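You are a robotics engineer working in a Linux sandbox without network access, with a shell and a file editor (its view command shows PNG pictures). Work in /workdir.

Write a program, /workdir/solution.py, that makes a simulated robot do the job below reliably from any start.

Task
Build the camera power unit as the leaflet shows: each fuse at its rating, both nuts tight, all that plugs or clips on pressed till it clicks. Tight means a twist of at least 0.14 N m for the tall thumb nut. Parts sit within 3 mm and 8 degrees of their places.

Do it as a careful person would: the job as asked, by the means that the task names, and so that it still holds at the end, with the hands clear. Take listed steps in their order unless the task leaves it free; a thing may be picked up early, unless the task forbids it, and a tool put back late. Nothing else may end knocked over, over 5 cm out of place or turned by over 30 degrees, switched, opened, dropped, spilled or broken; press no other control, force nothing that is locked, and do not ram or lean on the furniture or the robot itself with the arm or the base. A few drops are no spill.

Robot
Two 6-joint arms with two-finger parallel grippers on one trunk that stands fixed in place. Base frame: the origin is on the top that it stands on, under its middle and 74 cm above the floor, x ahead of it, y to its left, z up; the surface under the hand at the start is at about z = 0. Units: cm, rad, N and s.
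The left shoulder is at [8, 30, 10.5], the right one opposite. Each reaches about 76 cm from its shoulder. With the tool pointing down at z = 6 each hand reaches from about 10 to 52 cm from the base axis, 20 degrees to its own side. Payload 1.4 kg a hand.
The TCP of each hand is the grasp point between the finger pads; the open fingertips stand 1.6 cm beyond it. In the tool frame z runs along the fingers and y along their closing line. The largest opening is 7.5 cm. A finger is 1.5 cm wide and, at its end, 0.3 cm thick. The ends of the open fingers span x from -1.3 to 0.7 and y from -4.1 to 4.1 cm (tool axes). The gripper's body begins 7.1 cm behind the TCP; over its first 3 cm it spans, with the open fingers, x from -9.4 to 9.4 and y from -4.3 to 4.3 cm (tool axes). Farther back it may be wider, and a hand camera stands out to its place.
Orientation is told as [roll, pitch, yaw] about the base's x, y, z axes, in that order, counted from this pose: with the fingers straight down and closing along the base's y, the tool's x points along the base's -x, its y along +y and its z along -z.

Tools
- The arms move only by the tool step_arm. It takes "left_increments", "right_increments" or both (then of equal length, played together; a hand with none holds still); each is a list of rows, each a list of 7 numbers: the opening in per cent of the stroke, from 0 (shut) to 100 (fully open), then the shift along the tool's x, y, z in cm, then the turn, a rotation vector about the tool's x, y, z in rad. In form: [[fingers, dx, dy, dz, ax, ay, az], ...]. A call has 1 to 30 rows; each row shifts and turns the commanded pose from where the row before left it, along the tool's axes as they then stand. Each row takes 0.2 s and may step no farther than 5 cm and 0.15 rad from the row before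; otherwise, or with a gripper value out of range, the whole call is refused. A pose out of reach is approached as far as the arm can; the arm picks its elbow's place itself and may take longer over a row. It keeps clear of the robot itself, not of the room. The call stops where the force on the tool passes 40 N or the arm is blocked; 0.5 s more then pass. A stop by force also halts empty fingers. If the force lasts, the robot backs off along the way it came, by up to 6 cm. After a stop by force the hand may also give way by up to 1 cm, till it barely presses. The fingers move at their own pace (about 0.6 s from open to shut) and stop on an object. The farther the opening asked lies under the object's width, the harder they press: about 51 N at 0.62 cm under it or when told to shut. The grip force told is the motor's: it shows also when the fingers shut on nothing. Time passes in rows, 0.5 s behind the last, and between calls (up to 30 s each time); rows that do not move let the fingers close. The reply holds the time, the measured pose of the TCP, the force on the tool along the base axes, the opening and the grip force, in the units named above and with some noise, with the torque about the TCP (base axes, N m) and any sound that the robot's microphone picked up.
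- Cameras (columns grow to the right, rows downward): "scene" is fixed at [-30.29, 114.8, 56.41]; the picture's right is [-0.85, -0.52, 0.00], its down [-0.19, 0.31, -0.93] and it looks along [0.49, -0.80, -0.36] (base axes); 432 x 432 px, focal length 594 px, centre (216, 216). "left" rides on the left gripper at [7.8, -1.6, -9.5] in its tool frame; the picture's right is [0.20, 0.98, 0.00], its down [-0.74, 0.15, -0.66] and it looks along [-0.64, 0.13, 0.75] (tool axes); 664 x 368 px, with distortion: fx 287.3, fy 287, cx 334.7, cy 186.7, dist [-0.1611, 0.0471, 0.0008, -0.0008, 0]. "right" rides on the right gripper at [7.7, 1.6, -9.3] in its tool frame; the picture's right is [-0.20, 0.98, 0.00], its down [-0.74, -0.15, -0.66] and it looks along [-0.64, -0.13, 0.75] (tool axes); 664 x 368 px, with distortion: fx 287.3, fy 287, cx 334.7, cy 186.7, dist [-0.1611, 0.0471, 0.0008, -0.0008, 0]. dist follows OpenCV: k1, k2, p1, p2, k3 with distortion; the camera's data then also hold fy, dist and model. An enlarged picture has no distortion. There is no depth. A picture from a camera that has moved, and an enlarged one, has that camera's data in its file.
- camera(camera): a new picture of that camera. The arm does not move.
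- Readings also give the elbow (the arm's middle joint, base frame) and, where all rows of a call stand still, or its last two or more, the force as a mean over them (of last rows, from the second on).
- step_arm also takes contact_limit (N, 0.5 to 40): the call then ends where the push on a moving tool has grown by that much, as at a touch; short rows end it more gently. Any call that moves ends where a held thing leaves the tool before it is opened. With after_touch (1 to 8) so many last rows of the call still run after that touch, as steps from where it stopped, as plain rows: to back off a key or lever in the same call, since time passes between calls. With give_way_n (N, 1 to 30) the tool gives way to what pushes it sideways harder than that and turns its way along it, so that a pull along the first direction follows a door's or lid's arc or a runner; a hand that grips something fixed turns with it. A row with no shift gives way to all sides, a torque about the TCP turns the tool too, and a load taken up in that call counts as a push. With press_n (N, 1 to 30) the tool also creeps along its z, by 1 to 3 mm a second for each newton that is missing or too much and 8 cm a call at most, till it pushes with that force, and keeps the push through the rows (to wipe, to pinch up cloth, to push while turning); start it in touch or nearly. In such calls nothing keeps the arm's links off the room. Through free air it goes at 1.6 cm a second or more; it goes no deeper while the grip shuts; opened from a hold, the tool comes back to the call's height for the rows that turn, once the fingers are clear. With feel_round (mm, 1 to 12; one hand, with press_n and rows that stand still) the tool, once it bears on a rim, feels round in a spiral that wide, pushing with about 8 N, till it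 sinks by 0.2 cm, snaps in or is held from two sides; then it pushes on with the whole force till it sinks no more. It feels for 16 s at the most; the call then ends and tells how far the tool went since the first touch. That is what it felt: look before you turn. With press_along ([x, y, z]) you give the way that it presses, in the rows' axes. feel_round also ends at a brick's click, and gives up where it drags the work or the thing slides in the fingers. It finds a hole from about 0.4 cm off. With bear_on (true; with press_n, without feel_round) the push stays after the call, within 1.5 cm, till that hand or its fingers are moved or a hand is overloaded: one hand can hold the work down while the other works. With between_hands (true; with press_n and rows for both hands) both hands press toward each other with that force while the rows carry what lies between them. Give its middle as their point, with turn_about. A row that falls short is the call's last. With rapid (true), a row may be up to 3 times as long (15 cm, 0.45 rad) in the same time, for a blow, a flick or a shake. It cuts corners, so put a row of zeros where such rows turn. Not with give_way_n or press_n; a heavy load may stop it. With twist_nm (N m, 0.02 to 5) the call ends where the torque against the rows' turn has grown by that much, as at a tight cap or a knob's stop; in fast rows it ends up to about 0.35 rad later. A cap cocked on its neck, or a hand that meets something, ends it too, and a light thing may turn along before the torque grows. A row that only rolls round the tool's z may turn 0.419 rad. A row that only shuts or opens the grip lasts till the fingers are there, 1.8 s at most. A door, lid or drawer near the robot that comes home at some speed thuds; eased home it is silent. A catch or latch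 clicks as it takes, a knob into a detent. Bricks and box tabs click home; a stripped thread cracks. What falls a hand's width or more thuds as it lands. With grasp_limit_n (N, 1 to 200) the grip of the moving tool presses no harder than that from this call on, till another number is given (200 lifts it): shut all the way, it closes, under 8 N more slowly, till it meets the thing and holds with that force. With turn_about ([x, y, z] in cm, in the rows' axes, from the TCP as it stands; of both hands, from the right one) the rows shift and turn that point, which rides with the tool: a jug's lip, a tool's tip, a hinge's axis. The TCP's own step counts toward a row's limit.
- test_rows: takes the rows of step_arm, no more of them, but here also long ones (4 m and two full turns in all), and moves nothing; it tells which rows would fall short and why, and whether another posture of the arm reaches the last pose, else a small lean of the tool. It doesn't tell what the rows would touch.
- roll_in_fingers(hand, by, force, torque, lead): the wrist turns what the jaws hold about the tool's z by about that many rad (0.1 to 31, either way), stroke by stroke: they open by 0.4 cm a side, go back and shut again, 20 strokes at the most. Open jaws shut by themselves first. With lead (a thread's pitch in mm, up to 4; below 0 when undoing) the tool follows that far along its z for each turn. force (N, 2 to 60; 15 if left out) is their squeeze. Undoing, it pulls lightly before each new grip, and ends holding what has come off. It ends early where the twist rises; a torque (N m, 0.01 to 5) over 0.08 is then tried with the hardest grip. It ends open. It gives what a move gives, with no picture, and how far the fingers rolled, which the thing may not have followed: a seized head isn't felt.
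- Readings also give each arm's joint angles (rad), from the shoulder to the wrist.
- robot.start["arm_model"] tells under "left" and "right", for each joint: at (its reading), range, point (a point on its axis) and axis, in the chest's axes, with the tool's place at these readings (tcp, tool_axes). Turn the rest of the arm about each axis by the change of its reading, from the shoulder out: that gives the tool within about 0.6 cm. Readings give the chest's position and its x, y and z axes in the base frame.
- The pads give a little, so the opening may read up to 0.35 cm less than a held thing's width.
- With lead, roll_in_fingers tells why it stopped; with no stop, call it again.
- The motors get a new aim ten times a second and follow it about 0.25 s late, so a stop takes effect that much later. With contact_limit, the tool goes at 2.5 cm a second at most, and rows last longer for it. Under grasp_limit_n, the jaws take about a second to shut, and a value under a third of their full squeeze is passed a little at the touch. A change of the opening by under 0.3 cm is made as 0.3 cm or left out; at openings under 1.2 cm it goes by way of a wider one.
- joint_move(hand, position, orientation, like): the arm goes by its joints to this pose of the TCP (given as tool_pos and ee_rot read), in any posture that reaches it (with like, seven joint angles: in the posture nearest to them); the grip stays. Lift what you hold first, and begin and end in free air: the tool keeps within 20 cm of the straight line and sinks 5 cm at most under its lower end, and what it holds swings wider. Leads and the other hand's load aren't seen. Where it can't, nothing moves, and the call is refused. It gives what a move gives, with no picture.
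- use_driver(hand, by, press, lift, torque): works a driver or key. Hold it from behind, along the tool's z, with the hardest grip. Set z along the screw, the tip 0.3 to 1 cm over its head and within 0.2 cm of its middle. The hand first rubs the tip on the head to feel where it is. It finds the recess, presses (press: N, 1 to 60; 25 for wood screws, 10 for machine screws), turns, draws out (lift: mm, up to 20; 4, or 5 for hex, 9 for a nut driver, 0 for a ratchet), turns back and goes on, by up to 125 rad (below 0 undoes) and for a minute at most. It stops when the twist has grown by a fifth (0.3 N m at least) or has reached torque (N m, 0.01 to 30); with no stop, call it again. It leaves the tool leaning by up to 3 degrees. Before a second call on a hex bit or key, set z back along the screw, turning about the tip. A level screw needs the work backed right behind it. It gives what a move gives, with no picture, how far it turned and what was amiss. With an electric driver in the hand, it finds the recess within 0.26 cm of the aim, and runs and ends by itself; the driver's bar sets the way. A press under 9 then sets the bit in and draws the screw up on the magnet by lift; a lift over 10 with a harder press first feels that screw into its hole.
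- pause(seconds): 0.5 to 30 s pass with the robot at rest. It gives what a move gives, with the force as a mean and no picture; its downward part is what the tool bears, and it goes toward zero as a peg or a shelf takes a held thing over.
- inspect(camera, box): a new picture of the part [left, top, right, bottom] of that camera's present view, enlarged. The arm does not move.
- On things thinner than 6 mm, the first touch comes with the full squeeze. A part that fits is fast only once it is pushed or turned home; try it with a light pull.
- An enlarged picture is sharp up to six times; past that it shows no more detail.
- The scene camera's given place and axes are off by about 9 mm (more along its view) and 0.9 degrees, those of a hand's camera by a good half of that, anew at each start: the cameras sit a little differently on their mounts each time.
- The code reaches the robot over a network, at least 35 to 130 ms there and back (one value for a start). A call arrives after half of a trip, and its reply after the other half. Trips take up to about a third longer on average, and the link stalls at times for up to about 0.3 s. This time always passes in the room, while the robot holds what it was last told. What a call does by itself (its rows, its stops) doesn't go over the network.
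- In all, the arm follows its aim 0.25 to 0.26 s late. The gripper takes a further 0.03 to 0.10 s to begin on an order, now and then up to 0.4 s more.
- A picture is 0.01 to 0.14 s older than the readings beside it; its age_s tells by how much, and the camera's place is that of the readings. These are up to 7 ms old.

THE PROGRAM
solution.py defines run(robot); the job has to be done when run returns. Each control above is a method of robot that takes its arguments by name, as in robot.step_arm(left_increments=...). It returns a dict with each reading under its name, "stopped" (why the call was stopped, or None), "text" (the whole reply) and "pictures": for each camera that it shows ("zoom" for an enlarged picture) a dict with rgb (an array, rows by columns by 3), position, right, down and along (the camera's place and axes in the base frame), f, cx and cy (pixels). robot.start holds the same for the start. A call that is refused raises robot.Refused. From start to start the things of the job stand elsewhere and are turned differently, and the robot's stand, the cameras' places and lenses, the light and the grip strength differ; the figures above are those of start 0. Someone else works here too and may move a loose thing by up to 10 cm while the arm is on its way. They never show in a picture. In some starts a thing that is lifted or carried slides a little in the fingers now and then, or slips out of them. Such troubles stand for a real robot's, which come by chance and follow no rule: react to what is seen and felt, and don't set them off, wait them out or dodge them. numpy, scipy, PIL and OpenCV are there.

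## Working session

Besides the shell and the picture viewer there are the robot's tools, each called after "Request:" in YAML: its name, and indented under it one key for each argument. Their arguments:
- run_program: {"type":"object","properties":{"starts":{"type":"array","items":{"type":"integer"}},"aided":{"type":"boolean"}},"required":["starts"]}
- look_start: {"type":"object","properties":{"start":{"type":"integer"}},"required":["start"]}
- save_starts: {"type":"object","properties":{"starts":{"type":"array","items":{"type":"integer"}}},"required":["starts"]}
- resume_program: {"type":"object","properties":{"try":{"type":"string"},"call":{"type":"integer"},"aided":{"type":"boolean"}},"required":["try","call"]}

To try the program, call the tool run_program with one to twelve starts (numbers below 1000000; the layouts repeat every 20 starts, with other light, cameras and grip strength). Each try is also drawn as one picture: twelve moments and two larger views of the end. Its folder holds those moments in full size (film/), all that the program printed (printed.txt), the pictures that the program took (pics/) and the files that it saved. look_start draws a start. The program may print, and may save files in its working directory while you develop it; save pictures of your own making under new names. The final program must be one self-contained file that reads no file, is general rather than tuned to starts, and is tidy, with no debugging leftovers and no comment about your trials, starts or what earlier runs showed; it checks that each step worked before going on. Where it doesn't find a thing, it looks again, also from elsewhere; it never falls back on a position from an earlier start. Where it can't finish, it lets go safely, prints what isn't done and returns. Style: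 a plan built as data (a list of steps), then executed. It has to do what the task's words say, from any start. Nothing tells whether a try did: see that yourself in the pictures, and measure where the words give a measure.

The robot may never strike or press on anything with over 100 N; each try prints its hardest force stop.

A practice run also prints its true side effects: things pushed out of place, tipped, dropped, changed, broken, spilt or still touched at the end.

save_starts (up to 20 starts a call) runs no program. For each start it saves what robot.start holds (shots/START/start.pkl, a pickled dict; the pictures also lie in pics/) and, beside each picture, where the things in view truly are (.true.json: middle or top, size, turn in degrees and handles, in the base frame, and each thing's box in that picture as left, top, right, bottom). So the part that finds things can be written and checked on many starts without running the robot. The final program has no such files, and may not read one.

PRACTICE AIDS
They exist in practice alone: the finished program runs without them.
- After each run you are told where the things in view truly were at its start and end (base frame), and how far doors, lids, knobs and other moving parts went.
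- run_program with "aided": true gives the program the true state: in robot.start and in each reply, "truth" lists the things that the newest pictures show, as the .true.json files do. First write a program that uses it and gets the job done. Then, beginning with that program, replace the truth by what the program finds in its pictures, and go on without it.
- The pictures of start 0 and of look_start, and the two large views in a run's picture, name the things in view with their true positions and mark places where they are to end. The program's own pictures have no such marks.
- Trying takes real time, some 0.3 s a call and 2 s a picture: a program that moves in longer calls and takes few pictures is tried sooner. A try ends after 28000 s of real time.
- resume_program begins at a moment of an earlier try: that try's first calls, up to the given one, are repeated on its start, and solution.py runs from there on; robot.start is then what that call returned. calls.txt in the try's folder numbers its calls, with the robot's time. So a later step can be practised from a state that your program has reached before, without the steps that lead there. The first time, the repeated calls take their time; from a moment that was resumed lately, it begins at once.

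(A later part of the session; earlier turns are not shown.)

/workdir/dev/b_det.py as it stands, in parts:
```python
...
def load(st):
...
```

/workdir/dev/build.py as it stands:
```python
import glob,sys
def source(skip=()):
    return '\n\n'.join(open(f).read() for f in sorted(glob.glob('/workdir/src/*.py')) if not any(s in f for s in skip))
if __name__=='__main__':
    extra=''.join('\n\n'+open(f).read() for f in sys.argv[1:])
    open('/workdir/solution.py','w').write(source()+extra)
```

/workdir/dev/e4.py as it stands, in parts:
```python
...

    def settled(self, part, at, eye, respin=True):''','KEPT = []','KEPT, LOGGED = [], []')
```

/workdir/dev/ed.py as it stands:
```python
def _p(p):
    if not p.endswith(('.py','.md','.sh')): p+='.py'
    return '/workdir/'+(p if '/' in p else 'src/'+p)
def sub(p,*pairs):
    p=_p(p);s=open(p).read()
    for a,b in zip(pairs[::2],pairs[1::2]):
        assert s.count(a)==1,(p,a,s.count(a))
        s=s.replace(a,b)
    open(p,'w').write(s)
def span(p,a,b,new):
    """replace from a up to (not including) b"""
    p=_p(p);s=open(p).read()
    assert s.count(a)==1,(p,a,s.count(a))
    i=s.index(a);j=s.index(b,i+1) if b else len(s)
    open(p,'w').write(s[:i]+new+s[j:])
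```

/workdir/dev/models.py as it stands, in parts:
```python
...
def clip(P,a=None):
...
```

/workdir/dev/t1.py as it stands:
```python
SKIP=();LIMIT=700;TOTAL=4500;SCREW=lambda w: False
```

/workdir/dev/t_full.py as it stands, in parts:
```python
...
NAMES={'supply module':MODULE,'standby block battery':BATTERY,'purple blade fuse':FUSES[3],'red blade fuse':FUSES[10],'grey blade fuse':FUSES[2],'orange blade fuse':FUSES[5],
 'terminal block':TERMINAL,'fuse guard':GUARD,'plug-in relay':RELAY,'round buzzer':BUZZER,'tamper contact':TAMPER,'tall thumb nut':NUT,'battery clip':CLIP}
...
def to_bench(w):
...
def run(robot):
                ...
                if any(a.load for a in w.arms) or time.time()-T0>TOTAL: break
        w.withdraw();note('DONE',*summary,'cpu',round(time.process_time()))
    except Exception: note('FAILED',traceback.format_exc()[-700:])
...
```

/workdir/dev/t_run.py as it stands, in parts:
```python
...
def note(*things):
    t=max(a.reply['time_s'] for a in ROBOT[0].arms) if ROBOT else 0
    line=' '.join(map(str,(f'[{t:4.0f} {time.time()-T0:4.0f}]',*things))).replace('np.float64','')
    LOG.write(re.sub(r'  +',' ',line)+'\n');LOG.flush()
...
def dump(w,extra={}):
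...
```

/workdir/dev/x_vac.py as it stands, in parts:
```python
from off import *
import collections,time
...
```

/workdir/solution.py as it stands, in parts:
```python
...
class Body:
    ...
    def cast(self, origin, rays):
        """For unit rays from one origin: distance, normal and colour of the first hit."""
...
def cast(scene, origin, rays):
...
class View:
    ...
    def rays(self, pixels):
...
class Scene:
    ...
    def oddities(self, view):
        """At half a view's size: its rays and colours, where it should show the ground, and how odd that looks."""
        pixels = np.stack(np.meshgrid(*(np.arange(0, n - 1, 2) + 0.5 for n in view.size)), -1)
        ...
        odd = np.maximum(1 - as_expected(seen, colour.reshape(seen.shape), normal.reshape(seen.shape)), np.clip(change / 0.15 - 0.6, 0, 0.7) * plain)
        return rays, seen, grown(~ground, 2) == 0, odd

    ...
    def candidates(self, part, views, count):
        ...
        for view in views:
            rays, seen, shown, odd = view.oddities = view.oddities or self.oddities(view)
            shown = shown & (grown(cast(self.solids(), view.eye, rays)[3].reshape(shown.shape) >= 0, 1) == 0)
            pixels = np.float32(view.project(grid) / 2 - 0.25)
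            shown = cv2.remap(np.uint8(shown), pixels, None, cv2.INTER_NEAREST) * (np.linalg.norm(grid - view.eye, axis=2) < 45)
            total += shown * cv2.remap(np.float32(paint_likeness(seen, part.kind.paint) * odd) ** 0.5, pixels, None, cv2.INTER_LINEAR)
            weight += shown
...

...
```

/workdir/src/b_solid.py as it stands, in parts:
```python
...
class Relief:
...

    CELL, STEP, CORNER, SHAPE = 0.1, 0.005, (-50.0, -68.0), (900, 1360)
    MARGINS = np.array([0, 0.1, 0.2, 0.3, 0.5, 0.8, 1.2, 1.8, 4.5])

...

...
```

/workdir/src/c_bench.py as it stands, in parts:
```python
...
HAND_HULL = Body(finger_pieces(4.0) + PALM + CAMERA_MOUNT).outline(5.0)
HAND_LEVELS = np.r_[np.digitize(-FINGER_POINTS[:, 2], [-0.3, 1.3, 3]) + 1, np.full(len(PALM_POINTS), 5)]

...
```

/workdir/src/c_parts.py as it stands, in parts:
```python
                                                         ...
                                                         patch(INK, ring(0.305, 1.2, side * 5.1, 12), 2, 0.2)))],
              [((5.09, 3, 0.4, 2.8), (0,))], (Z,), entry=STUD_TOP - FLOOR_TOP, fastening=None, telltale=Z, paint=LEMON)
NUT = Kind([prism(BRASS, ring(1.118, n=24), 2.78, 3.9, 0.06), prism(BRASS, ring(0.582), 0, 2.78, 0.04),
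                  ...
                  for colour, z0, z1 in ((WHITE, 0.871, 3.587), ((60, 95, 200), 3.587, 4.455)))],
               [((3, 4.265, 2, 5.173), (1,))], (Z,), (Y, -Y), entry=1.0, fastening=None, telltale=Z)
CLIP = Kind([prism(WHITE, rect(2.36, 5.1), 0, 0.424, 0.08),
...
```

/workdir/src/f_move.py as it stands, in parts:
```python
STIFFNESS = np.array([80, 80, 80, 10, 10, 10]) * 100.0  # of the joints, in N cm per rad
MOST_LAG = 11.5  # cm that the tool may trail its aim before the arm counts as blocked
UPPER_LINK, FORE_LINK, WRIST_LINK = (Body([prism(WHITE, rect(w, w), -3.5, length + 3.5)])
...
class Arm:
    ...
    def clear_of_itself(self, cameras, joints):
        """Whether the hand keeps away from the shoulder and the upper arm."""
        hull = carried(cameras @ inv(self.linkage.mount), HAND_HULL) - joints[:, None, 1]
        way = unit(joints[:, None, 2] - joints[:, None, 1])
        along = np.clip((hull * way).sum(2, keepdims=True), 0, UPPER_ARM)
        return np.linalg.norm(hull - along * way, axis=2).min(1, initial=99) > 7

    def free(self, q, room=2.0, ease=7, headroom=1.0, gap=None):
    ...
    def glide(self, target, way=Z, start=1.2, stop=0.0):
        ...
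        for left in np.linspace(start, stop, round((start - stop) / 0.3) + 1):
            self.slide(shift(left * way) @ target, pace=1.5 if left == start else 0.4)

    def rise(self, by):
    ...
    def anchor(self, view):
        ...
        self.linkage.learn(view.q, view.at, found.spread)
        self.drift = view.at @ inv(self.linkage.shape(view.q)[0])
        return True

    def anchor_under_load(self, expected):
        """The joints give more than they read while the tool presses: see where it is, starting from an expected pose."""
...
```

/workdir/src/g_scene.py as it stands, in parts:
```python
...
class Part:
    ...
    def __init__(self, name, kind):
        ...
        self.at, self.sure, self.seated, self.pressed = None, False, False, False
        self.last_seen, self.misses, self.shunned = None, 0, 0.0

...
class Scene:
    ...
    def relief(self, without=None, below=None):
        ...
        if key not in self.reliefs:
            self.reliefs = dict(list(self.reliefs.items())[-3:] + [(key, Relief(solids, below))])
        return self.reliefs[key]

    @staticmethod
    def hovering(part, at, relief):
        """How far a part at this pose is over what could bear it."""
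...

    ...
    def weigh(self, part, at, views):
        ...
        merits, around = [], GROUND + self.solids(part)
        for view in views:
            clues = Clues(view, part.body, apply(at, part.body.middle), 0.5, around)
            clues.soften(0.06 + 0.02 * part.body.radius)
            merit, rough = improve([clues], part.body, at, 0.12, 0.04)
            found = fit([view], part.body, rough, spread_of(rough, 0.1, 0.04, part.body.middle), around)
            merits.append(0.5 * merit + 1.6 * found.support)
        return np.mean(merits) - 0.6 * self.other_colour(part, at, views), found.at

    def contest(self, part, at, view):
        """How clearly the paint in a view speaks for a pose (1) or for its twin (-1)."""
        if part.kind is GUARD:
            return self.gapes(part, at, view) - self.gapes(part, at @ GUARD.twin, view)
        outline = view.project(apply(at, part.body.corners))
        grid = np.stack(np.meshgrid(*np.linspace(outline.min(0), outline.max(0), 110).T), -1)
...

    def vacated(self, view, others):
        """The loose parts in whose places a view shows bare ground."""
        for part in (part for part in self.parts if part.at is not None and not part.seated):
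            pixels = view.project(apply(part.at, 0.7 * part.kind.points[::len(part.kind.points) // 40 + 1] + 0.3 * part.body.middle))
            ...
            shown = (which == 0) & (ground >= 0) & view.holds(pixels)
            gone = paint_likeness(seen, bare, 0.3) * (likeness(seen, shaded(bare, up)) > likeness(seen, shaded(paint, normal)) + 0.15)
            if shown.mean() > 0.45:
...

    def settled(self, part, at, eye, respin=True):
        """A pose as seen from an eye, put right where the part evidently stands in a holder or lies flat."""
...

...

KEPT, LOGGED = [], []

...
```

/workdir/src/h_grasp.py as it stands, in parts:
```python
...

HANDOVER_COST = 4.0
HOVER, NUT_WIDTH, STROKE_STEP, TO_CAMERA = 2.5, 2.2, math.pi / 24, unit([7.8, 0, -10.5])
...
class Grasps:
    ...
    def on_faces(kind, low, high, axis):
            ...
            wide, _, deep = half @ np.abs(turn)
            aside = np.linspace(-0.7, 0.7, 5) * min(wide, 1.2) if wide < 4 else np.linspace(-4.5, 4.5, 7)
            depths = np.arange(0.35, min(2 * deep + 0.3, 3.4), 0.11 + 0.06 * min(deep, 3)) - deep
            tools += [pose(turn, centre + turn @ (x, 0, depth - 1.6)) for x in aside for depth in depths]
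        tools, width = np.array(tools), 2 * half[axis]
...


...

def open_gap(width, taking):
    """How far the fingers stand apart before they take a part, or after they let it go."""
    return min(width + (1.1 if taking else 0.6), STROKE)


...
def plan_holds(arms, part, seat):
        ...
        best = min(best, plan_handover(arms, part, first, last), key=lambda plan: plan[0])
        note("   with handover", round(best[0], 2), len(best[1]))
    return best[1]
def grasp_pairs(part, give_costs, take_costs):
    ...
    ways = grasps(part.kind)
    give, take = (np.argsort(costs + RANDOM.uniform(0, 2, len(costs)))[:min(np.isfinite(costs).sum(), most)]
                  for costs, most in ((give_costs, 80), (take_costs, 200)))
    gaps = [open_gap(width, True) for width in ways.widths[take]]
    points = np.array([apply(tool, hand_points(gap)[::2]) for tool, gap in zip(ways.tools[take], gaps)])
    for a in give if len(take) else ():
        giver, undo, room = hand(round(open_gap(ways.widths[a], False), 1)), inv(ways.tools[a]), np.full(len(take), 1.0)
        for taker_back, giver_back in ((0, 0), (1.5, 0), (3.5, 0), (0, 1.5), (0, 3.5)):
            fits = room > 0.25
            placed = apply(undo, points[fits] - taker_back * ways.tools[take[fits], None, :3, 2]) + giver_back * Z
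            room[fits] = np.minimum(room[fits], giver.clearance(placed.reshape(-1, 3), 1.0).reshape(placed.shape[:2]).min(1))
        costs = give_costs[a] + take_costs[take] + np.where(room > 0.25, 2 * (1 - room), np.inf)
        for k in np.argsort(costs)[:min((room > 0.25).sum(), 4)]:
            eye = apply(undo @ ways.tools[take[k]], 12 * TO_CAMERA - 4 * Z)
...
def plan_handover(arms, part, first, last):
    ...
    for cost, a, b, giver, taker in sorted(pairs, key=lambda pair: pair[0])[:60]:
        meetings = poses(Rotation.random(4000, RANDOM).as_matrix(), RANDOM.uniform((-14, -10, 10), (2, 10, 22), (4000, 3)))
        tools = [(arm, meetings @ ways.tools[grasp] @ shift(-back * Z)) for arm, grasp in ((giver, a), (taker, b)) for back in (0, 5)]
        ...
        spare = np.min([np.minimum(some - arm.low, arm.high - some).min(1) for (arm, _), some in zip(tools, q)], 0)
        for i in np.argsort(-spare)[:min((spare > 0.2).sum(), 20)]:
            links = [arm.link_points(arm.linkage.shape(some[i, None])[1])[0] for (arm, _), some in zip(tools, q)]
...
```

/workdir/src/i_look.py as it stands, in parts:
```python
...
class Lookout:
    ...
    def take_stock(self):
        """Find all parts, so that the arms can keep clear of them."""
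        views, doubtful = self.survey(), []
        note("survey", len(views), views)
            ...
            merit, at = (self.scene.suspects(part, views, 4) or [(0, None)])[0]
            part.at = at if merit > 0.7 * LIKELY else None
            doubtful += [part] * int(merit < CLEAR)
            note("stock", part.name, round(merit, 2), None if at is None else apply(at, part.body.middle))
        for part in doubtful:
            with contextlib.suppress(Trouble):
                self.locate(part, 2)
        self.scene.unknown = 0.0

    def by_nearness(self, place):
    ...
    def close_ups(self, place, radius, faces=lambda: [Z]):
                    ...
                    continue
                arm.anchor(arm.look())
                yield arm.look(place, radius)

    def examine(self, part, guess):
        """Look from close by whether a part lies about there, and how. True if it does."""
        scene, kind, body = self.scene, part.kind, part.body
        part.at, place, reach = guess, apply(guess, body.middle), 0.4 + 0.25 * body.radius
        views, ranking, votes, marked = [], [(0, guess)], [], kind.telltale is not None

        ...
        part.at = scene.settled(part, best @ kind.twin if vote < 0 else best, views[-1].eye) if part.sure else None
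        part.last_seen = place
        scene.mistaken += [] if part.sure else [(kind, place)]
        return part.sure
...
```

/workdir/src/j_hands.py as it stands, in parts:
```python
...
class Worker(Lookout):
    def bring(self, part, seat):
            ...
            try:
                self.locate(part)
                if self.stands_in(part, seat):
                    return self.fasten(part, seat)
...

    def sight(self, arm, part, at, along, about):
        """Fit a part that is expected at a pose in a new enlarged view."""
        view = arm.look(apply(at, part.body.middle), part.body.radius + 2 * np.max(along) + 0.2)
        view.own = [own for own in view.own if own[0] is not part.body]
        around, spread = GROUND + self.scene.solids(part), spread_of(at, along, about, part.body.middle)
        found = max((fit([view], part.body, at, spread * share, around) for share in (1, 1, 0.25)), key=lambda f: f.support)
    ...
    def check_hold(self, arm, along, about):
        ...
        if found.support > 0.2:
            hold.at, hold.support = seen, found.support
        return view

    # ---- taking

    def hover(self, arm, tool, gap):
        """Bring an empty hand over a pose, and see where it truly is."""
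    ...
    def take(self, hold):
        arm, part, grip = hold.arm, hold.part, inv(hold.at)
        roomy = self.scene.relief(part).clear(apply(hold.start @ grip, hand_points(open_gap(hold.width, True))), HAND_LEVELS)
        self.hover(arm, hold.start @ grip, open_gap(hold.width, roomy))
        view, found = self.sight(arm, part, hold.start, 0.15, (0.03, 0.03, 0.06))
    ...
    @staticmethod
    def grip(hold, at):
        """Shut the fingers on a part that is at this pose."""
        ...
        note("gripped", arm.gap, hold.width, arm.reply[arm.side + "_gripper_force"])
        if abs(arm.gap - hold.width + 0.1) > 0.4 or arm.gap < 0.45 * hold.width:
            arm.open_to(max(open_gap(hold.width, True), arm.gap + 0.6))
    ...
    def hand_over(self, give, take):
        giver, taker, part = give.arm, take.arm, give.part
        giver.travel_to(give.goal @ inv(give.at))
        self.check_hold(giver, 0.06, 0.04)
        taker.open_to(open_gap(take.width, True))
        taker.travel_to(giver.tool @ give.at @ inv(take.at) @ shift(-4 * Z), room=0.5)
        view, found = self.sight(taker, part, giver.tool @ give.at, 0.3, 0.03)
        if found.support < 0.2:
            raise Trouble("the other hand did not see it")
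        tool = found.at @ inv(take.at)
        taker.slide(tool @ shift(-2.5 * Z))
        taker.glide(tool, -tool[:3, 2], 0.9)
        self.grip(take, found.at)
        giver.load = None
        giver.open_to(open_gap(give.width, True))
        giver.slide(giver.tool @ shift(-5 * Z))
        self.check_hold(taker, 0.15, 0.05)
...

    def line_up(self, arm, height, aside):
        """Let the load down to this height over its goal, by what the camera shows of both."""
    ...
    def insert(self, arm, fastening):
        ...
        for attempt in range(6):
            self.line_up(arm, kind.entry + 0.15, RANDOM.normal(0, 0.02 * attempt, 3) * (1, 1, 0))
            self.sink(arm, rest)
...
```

```bash
cd /workdir/dev; cat > e5.py <<'EOF'
from ed import *
# ---- absence
span('g_scene','''            gone = paint_likeness(seen, bare, 0.3)''','''    def settled(''','''            telling = shown & (np.abs(paint - bare).sum(1) > 100)
            gone = paint_likeness(seen, bare, 0.3) * (likeness(seen, shaded(bare, up)) > likeness(seen, shaded(paint, normal)) + 0.15)
            if shown.mean() > 0.45 and gone[telling].sum() / (telling.sum() + 2) > 0.25 + 0.5 / part.body.radius:
                note("vacated", part.name, part.middle)
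                part.sure, part.doubted, part.alarms = False, True, part.alarms + 1

''')
sub('g_scene','''    def vacated(self, view, others):
        """The loose parts in whose places a view shows bare ground."""
        for part in (part for part in self.parts if part.at is not None and not part.seated):''','''    def watch(self, view, others):
        """Doubt the loose parts in whose places a view shows bare ground."""
        for part in (part for part in self.parts if part.at is not None and not (part.seated or part.doubted) and part.alarms < 3):''',
'KEPT, LOGGED = [], []','KEPT = []',
'''        self.last_seen, self.misses, self.shunned = None, 0, 0.0''','''        self.last_seen, self.misses, self.shunned, self.doubted, self.alarms = None, 0, 0.0, False, 0''',
'''[-3:] + [(key''','''[-2:] + [(key''')
sub('b_solid','(-50.0, -68.0), (900, 1360)','(-48.0, -62.0), (820, 1240)')
sub('i_look','''        part.last_seen = place
''','''        part.last_seen, part.doubted = place, False
''','''        for part in doubtful:
            with contextlib.suppress(Trouble):
                self.locate(part, 2)
        self.scene.unknown = 0.0
''','''        for view in views:
            self.scene.watch(view, view.own)
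        self.clear_up_doubts()
        self.scene.unknown = 0.0

    def clear_up_doubts(self):
        """Find out where the parts are that may not be where they were thought to be."""
        for part in self.scene.parts:
            if part.doubted:
                with contextlib.suppress(Trouble):
                    self.locate(part, 2)
                part.doubted = False
''','''        views, doubtful = self.survey(), []''','''        views = self.survey()''',
'''            part.at = at if merit > 0.7 * LIKELY else None
            doubtful += [part] * int(merit < CLEAR)
''','''            part.at, part.doubted = at if merit > 0.7 * LIKELY else None, merit < CLEAR
''','''        part.at, place, reach = guess, apply(guess, body.middle), 0.4 + 0.25 * body.radius
''','''        part.at, part.doubted, place, reach = guess, True, apply(guess, body.middle), 0.4 + 0.25 * body.radius
''')
# ---- arm
sub('f_move','''MOST_LAG =''','''RUN_UP = np.array([0.016, 0.022, 0.028, 0.024, 0.024, 0.024])  # rad that take up the friction and play of the joints
MOST_LAG =''','''        way = unit(joints[:, None, 2] - joints[:, None, 1])
        along = np.clip((hull * way).sum(2, keepdims=True), 0, UPPER_ARM)
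        return np.linalg.norm(hull - along * way, axis=2).min(1, initial=99) > 7
''','''        way, column = unit(joints[:, None, 2] - joints[:, None, 1]), hull + joints[:, None, 1] - joints[:, None, 0]
        from_arm = np.linalg.norm(hull - np.clip((hull * way).sum(2, keepdims=True), 0, UPPER_ARM) * way, axis=2)
        from_column = np.linalg.norm(column - np.minimum(column[..., 2:], 0) * Z, axis=2)
        return ((from_arm > 6.3) & (from_column > 9.3)).all(1)
''','"""Whether the hand keeps away from the shoulder and the upper arm."""','"""Whether the hand keeps away from the upper arm and the column under the shoulder."""',
'''            self.slide(shift(left * way) @ target, pace=1.5 if left == start else 0.4)
''','''            moved = self.slide(shift(left * way) @ target, pace=1.5 if left == start else 0.4)
            if not moved or left < start and norm(apply(shift(left * way) @ target, self.point) - apply(self.tool, self.point)) > 0.8:
                raise Trouble(f"the {self.side} hand met something")

    def approach(self, target):
        """Come down onto a target by a run-up in which every joint turns, each time alike, so that the next one can make up for the error."""
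        aim = self.aim_for(target)
        back = backward(self.aim_for(shift(1.3 * Z) @ target)) - backward(aim)
        back = np.copysign(np.maximum(np.abs(back), RUN_UP), back + 0.003 * np.array([1, 1, 1, 1, -1, 1]))
        start = forward(np.clip(backward(aim) + back, self.low + 0.004, self.high - 0.004))[0]
        if not self.follow([start, start, *between(start, aim, 3)]):
            raise Trouble(f"the {self.side} hand met something")
        self.lead = np.clip(backward(self.aim) - self.q, self.lead - 0.04, self.lead + 0.04)
''','''        self.drift = view.at @ inv(self.linkage.shape(view.q)[0])
        return True
''','''        self.drift = view.at @ inv(self.linkage.shape(view.q)[0])
        self.scene.watch(view, view.own + self.carried())
        return True
''')
# ---- parts
sub('c_parts','''[((5.09, 3, 0.4, 2.8), (0,))], (Z,), entry''','''[((5.09, 3, 0.4, 2.8), (0,)), ((5.09, 3, 0, 2.8), (2,))], (Z,), (X, -X, -Z),
              entry''','[((3, 4.265, 2, 5.173), (1,))]','[((3, 4.265, 2, 5.173), (1,)), ((3, 4.265, 0, 5.173), (2,))]')
sub('h_grasp','''            aside = np.linspace(-0.7, 0.7, 5) * min(wide, 1.2) if wide < 4 else np.linspace(-4.5, 4.5, 7)
''','''            aside = np.linspace(-0.7, 0.7, 5) * min(wide, 1.2) if wide < 4 else np.linspace(-4.5, 4.5, 7)
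            aside = np.r_[aside, -wide - 0.25, wide + 0.1] if wide < 1.2 and axis < 2 else aside
''','''def open_gap(width, taking):
    """How far the fingers stand apart before they take a part, or after they let it go."""
    return min(width + (1.1 if taking else 0.6), STROKE)''','''def open_gap(width, room):
    """How far the fingers stand apart round a part: with little (0), enough (1) or ample (2) room."""
    return min(width + (0.6, 1.1, 2.0)[room], STROKE)''',
'''    gaps = [open_gap(width, True) for width in ways.widths[take]]
    points = np.array([apply(tool, hand_points(gap)[::2]) for tool, gap in zip(ways.tools[take], gaps)])
    for a in give if len(take) else ():
        giver, undo, room = hand(round(open_gap(ways.widths[a], False), 1)), inv(ways.tools[a]), np.full(len(take), 1.0)
        for taker_back, giver_back in ((0, 0), (1.5, 0), (3.5, 0), (0, 1.5), (0, 3.5)):
            fits = room > 0.25
            placed = apply(undo, points[fits] - taker_back * ways.tools[take[fits], None, :3, 2]) + giver_back * Z
            room[fits] = np.minimum(room[fits], giver.clearance(placed.reshape(-1, 3), 1.0).reshape(placed.shape[:2]).min(1))
        costs = give_costs[a] + take_costs[take] + np.where(room > 0.25, 2 * (1 - room), np.inf)
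        for k in np.argsort(costs)[:min((room > 0.25).sum(), 4)]:''','''    takers = [np.array([apply(ways.tools[b], hand_points(ways.widths[b] + more)[HAND_OUTLINE]) for b in take]) for more in (0, 1.1)]
    for a in give if len(take) else ():
        undo, room = inv(ways.tools[a]), np.full(len(take), 1.0)
        for taker_open, taker_back, giver_open, giver_back in ((0, 0, 0, 0), (1, 0, 0, 0), (1, 1.5, 0, 0), (1, 3.5, 0, 0),
                                                               (0, 0, 0.6, 0), (0, 0, 0.6, 1.5), (0, 0, 0.6, 3.5)):
            fits, giver = room > HANDOVER_ROOM, hand(round(ways.widths[a] + giver_open, 1))
            placed = apply(undo, takers[taker_open][fits] - taker_back * ways.tools[take[fits], None, :3, 2]) + giver_back * Z
            room[fits] = np.minimum(room[fits], giver.clearance(placed.reshape(-1, 3), 1.0).reshape(placed.shape[:2]).min(1))
        costs = give_costs[a] + take_costs[take] + np.where(room > HANDOVER_ROOM, 4 * (1 - room), np.inf)
        giver = hand(round(ways.widths[a], 1))
        for k in np.argsort(costs)[:min((room > HANDOVER_ROOM).sum(), 4)]:''',
'HANDOVER_COST = 4.0','HANDOVER_COST, HANDOVER_ROOM = 3.0, 0.4',
'''np.argsort(costs + RANDOM.uniform(0, 2, len(costs)))[:min(np.isfinite(costs).sum(), most)]
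                  for costs, most in ((give_costs, 80), (take_costs, 200)))''','''np.argsort(costs + RANDOM.uniform(0, 4, len(costs)))[:min(np.isfinite(costs).sum(), most)]
                  for costs, most in ((give_costs, 150), (take_costs, 200)))''',
'RANDOM.uniform((-14, -10, 10), (2, 10, 22), (4000, 3)))','RANDOM.uniform((-16, -22, 10), (2, 22, 20), (4000, 3)))',
'''        for i in np.argsort(-spare)[:min((spare > 0.2).sum(), 20)]:''','''        beside = np.clip(np.maximum(CHASSIS.low - meetings[:, :3, 3], meetings[:, :3, 3] - CHASSIS.high)[:, :2].max(1), 0, 6)
        merits = np.minimum(spare, 0.4) + 0.03 * beside + 0.15 * np.min([tool[:, 2, :3] @ TO_CAMERA for _, tool in tools], 0) - 9 * (spare < 0.2)
        for i in np.argsort(-merits)[:min((spare > 0.2).sum(), 20)]:''',
'''relief.clear(np.vstack(links), -1) \\
''','''relief.clear(np.vstack(links), -1) \\
                    and all(arm.clear_of_itself(*arm.linkage.shape(some[i, None]))[0] for (arm, _), some in zip(tools, q)) \\
''')
sub('c_bench','''HAND_LEVELS = ''','''HAND_OUTLINE = np.r_[np.flatnonzero(FINGER_POINTS[:, 2] > -1.2), np.arange(0, len(FINGER_POINTS) + len(PALM_POINTS), 3)]
HAND_LEVELS = ''')
# ---- hands
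sub('j_hands','''                self.locate(part)
''','''                self.clear_up_doubts()
                self.locate(part)
''','''    def sight(self, arm, part, at, along, about):
        """Fit a part that is expected at a pose in a new enlarged view."""''','''    def sight(self, arm, part, at, along, about, axes=np.eye(3)):
        """Fit a part that is expected at a pose in a new enlarged view."""''',
'spread_of(at, along, about, part.body.middle)','spread_of(at, along, about, part.body.middle, axes)',
'''            hold.at, hold.support = seen, found.support
        return view
''','''            hold.at, hold.support = seen, found.support
        if part.kind is GUARD and self.scene.contest(part, arm.tool @ hold.at, view) < -2.5:
            hold.at = hold.at @ GUARD.twin
            raise Trouble("it is held the wrong way up")
        return view
''','''        arm.anchor(arm.look())

    def take(self, hold):''','''        arm.anchor(arm.look())
        if any(part.doubted and part.body.radius > 2 for part in self.scene.parts):
            raise Trouble("something has been moved")

    def take(self, hold):''',
'''        roomy = self.scene.relief(part).clear(apply(hold.start @ grip, hand_points(open_gap(hold.width, True))), HAND_LEVELS)
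        self.hover(arm, hold.start @ grip, open_gap(hold.width, roomy))''','''        room = np.cumprod([self.scene.relief(part).clear(apply(hold.start @ grip, hand_points(open_gap(hold.width, room))), HAND_LEVELS + room - 1)
                           for room in (1, 2)]).sum()
        self.hover(arm, hold.start @ grip, open_gap(hold.width, room))''',
'''    def grip(hold, at):''','''    def grip(hold, at, slack=0.4):''',
'''abs(arm.gap - hold.width + 0.1) > 0.4 or''','''abs(arm.gap - hold.width + 0.08) > slack or''',
'''        giver.travel_to(give.goal @ inv(give.at))
''','''        giver.travel_to(give.goal @ inv(give.at))
        giver.anchor(giver.look())
''','''        view, found = self.sight(taker, part, giver.tool @ give.at, 0.3, 0.03)
        if found.support < 0.2:''','''        taker.anchor(taker.look())
        view, found = self.sight(taker, part, giver.tool @ give.at, (0.2, 0.2, 0.01), 0.03,
                                 turn_onto(Z, unit(taker.camera[:3, 3] - apply(giver.tool @ give.at, part.body.middle))))
        if found.support < 0.15:''',
'''        taker.slide(tool @ shift(-2.5 * Z))
        taker.glide(tool, -tool[:3, 2], 0.9)
        self.grip(take, found.at)
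        giver.load = None
        giver.open_to(open_gap(give.width, True))''','''        taker.slide(tool @ shift(-2.5 * Z))
        taker.glide(tool, -tool[:3, 2], 1.5, -0.05)
        note("at part", step_between(tool, taker.tool), "over")
        self.grip(take, found.at, 0.16)
        giver.load = None
        giver.open_to(open_gap(give.width, False))''')
span('j_hands','''    def line_up(self''','''    @staticmethod
    def height''','''    def line_up(self, arm, aside):
        """Bring the load just over its socket, by what the camera shows of both."""
        hold = arm.load
        for over in (0.8, 0.25, 0.25, 0.25):
            goal = shift(aside + (hold.part.kind.entry + over) * Z) @ hold.goal
            arm.approach(goal @ inv(hold.at))
            read = step_between(goal, arm.tool @ hold.at)
            found = self.take_bearing(arm)
            note("line up", round(found.support, 2), read[:3], step_between(goal, arm.tool @ hold.at))
            if over < 0.5 and norm((arm.tool @ hold.at - goal)[:2, 3]) < 0.07:
                return

''')
sub('j_hands','self.line_up(arm, kind.entry + 0.15, RANDOM','self.line_up(arm, RANDOM')
EOF
python3 e5.py; grep -n "def between" -A6 ../src/a_geom.py; cat b_plan.py
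```

```text
120:def between(a, b, count):
121-    """Poses on the straight way from a to b, without a."""
122-    step = step_between(a, b)
123-    return np.array([nudged(a, step * (i + 1) / count) for i in range(count)])
124-
125-
126-def spiral(count):
"""Offline benchmark of the planner against stock/S.pkl"""
from b_det import *
def setup(st):
    w,V,D=world(RUNS[st],st,False)
    for p,r in zip(w.scene.parts,pickle.load(open(f'stock/{st}.pkl','rb'))): p.at=r[2]
    return w
import b_det,sol
sol.note=print
def bench(st):
    w=setup(st);sc=w.scene;t=time.time();out=[]
    for name,seat in SEATS:
        p=[p for p in sc.parts if p.name==name and not p.seated][0]
        if p.at is not None:
            h=plan_holds(w.arms,p,shift(seat))
            if h: out.append(''.join((x.arm.side[0].upper() if (x.goal@inv(x.at))[2,:3]@TO_CAMERA<0.25 and x.sunk else x.arm.side[0]) +'^'*(not np.allclose(x.falls,EYE)) if x.sunk is not None else '>' for x in h))
            else:
                try: a,tool,way=plan_shove(w.arms,p);s=way.round(1)
                except Trouble: s='NONE'
                out.append(f'[{name} {p.middle.round(1)} up {p.at[2,:3].round(1)} shove {s}]')
        else: out.append('?')
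        p.at,p.seated=shift(seat),True
    sys.stderr.write(' '.join(map(str,(st,round(time.time()-t),*out)))+'\n')
if __name__=='__main__':
  for st in map(int,sys.argv[1:]): bench(st)
```

```bash
cd /workdir/dev; (/usr/bin/time -f "%M KB" python3 b_plan.py 2 3 11 > o1 2>p1 &  /usr/bin/time -f "%M KB" python3 b_plan.py 12 0 1 > o2 2>p2; wait); cat p1 p2; grep -B1 -h "with handover" o1 o2 | grep -v "^--" | sed -E 's/np.float64//g; s/\[\(.*//' | paste - - | cut -c1-70 | awk '{printf "%s; ", $0}' | sed 's/plan //g; s/with handover/H/g; s/ \+/ /g; s/\t/ /g' | cut -c1-2500
```

```text
bash: line 521: /usr/bin/time: No such file or directory
bash: line 521: /usr/bin/time: No such file or directory
```

```bash
cd /workdir/dev; cat >> b_plan.py <<'EOF'
  import resource;sys.stderr.write(f'rss {resource.getrusage(0).ru_maxrss//1024} MB\n')
EOF
cat > hs.sh <<'EOF'
grep -B1 -h "with handover" o1 o2 | grep -v "^--" | sed -E 's/np.float64//g; s/, \[\(.*//' | paste - - | cut -c1-70 | awk '{printf "%s; ", $0}' | sed 's/plan //g; s/with handover/H/g; s/\t/ /g; s/ \+/ /g; s/[()]//g; s/terminal block/T/g; s/ A fuse/A/g; s/ contact//g; s/fuse guard/G/g; s/ 2;/;/g' | cut -c1-2500
EOF
(python3 b_plan.py 2 3 11 > o1 2>p1 &  python3 b_plan.py 12 0 1 > o2 2>p2; wait); cat p1 p2; bash hs.sh
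```

```text
2 79 ll l l r r >l lr l lL l >l >r >l >l >l r rR
3 67 ll L l r r Rr L l^L l ll >l >l >r >r >r r rl
11 53 l l l r r >l ll >r l ll >l l >l >r >r r rR
rss 842 MB
12 76 ll l l rr r >l l ll lL >r >l >l l^l >l >r l rR
0 81 l l L >r r >l l lL lL lr >l l >r >r >r r ?
1 70 l l R r r >l L lR lL >r >l >r >l Ll rl r rR
rss 924 MB
tamper False H 6.98; G False H 4.87; T 9.43 H 6.88; T 9.43 H 6.47; T 9.96 H 6.36; T 11.09 H 6.36; 10A 8.3 H 8.3; 5A 7.66 H 7.66; G False H 5.02; T 8.76 H 6.48; T 8.47 H 6.67; T 7.92 H 6.33; T 7.17 H 6.49; tamper False H 6.08; 3A 8.13 H 8.13; 10A 7.74 H 6.99; 5A 6.79 H 6.79; G False H 4.99; T 18.52 H 6.16; T 9.03 H 6.82; T 8.68 H 6.73; tamper False H 6.13; 5A False H 9.42; G False H 4.66; T 8.62 H 6.6; T 7.57 H 7.57; T 9.18 H 8.16; T 9.55 H 6.53; relay 7.05 H 5.03; tamper 9.96 H 6.06; 10A 7.7 H 7.7; 2A 6.94 H 6.94; 5A 6.8 H 6.8; G False H 4.71; T 7.48 H 6.95; T 7.4 H 5.68; T 8.71 H 7.13; tamper 7.41 H 6.06; 10A 6.97 H 6.97; 2A 6.67 H 6.67; 5A 9.71 H 9.57; G False H 5.21; T 7.84 H 6.44; T 7.77 H 6.15; 
```

```bash
cd /workdir/dev; sed -i "s/;del D\['survey'\];rss('views')/;del D['survey'];[setattr(v,'oddities',None) for v in S];rss('views')/" x_mem.py; sed -i "s/^from off import \*/from off import *\nimport sol;sol.note=lambda *a:0;Scene.watch.__globals__['note']=sol.note/" x_mem.py; python3 x_mem.py | cut -c1-1500
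```

```text
import 85 85 peak 0 1 | world 171 171 peak 68 1 | views 246 228 peak 143 1 | stock 415 400 peak 306 59 | supply module 415 400 peak 243 61 | thumb nut 415 375 peak 230 63 | thumb nut 415 375 peak 190 63 | relay 415 375 peak 130 64 | tamper contact 415 325 peak 213 74 | 3 A fuse 415 325 peak 193 79 | fuse guard 415 347 peak 227 88 | terminal block 433 344 peak 333 106 | battery 433 344 peak 199 107 | battery clip 433 344 peak 223 109 | vant 433 346 peak 244 109 | 
```

```bash
cd /workdir/dev; free -m; cat /sys/fs/cgroup/memory.max 2>/dev/null; python3 - <<'EOF'
from ed import *
sub('g_scene','''        """At half a view's size: its rays and colours,''','''        """At half a view's size: its pixels and colours,''','return rays, seen, grown(~ground, 2) == 0, odd','return np.float16(pixels.reshape(-1, 2)), np.float16(seen), grown(~ground, 2) == 0, np.float16(odd)',
'''            rays, seen, shown, odd = view.oddities = view.oddities or self.oddities(view)
            shown = shown & (grown(cast(self.solids(), view.eye, rays)[3]''','''            pixels, seen, shown, odd = view.oddities = view.oddities or self.oddities(view)
            shown = shown & (grown(cast(self.solids(), view.eye, view.rays(pixels))[3]''','paint_likeness(seen, part.kind.paint) * odd) ** 0.5','paint_likeness(np.float32(seen), part.kind.paint) * odd) ** 0.5')
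EOF
cat > t_ins.py <<'EOF'
# insertion experiment
REC=[]
def pos(arm): return step_between(arm.load.goal,arm.tool@arm.load.at)
def truth_off(w,arm):
    part=arm.load.part;T=[t for t in w.robot.now if NAMES.get(t['name']) is part.kind]
    g=apply(arm.load.goal,part.body.middle)
    return min((np.array(t['centre'])+to_bench(w)-g for t in T),key=norm,default=np.full(3,9.))
_insert=Worker.insert
def insert(w,arm,fastening):
    hold=arm.load;kind=hold.part.kind
    if fastening=='click' and not getattr(hold.part,'tested',0):
        hold.part.tested=1
        def aim(off,level,force): return arm.aim_for(shift(off+level*Z)@hold.goal@inv(hold.at),force)
        def see(): w.take_bearing(arm);return pos(arm)[:3]
        def wiggle(axis,c,level):
            p=[]
            for s in(1,-1):
                arm.follow([aim(c+0.8*s*axis,level,1.5)]*2,0.6);p.append(pos(arm)[:3])
            return p
        for k in range(N_TRIALS):
            r=(0,0.3,0.15,0.3,0.2)[k%5];a=RNG.uniform(0,6.283);c=r*np.array([math.cos(a),math.sin(a),0]);var=(k+VAR0)%4
            w.line_up(arm,c);d=dict(kind=hold.part.name,c=c,var=var,up=pos(arm)[:3],tool=arm.tool,sight=unit(arm.camera[:3,3]-hold.goal[:3,3]),q=arm.q,strength=arm.strength())
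            lv=kind.entry-0.1
            arm.follow([aim(c,lv,0),aim(c,lv,0),aim(c,lv,2.5)]);d['land']=see();d['tland']=truth_off(w,arm)
            lv=min(lv,d['land'][2]-0.1)
            if var<3:
                R,F=((0.5,1.5),(0.9,1.5),(0.9,4))[var];A=np.arange(20)*math.pi/4
                arm.follow([aim(c+(0.2+(R-0.2)*i/19)*np.array([math.cos(x),math.sin(x),0]),lv,F) for i,x in enumerate(A)]+[aim(c,lv,max(F,2.5))]*2)
                d['stir']=see();d['wx']=wiggle(X,c,min(lv,d['stir'][2]-0.1))
            else:
                d['wx']=wiggle(X,c,lv);d['wy']=wiggle(Y,c,lv);arm.follow([aim(c,lv,2.5)]*2);d['stir']=see()
            d['tend']=truth_off(w,arm)
            note('TRIAL',k,var,c[:2],d['up'],d['land'],d['stir'],np.ravel(d['wx']));REC.append(d);pickle.dump(REC,open('rec.pkl','wb'))
            arm.follow([aim(0*c,kind.entry+0.9,0)],0.5)
            if w.height(arm)<kind.entry: note('stuck');break
    _insert(w,arm,fastening)
Worker.insert=insert
RNG=np.random.default_rng();VAR0=RNG.integers(4);N_TRIALS=10
SKIP=set(range(17))-{int(RNG.integers(6,10)),int(RNG.integers(11,15))};LIMIT=800;TOTAL=1500
EOF
python3 - <<'EOF'
from ed import *
sub('dev/t_full',"'cpu',round(time.process_time()))","'cpu',round(time.process_time()),'MB',__import__('resource').getrusage(0).ru_maxrss>>10)")
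EOF
cd ..; python3 dev/build.py dev/t_run.py dev/t_full.py dev/t1.py dev/t_ins.py; python3 -m pyflakes solution.py 2>/dev/null | head; python3 -c "import ast;ast.parse(open('solution.py').read())"; cd dev; python3 x_mem.py | cut -c1-300
```

```text
               total        used        free      shared  buff/cache   available
Mem:            3984         376        3364          13         481        3608
Swap:              0           0           0
import 85 85 peak 0 1 | world 171 172 peak 68 1 | views 247 228 peak 143 1 | stock 364 357 peak 264 59 | supply module 364 357 peak 199 61 | thumb nut 364 357 peak 230 62 | thumb nut 364 312 peak 190 63 | relay 364 312 peak 130 64 | tamper contact 364 314 peak 213 74 | 3 A fuse 364 314 peak 193 79 |
```

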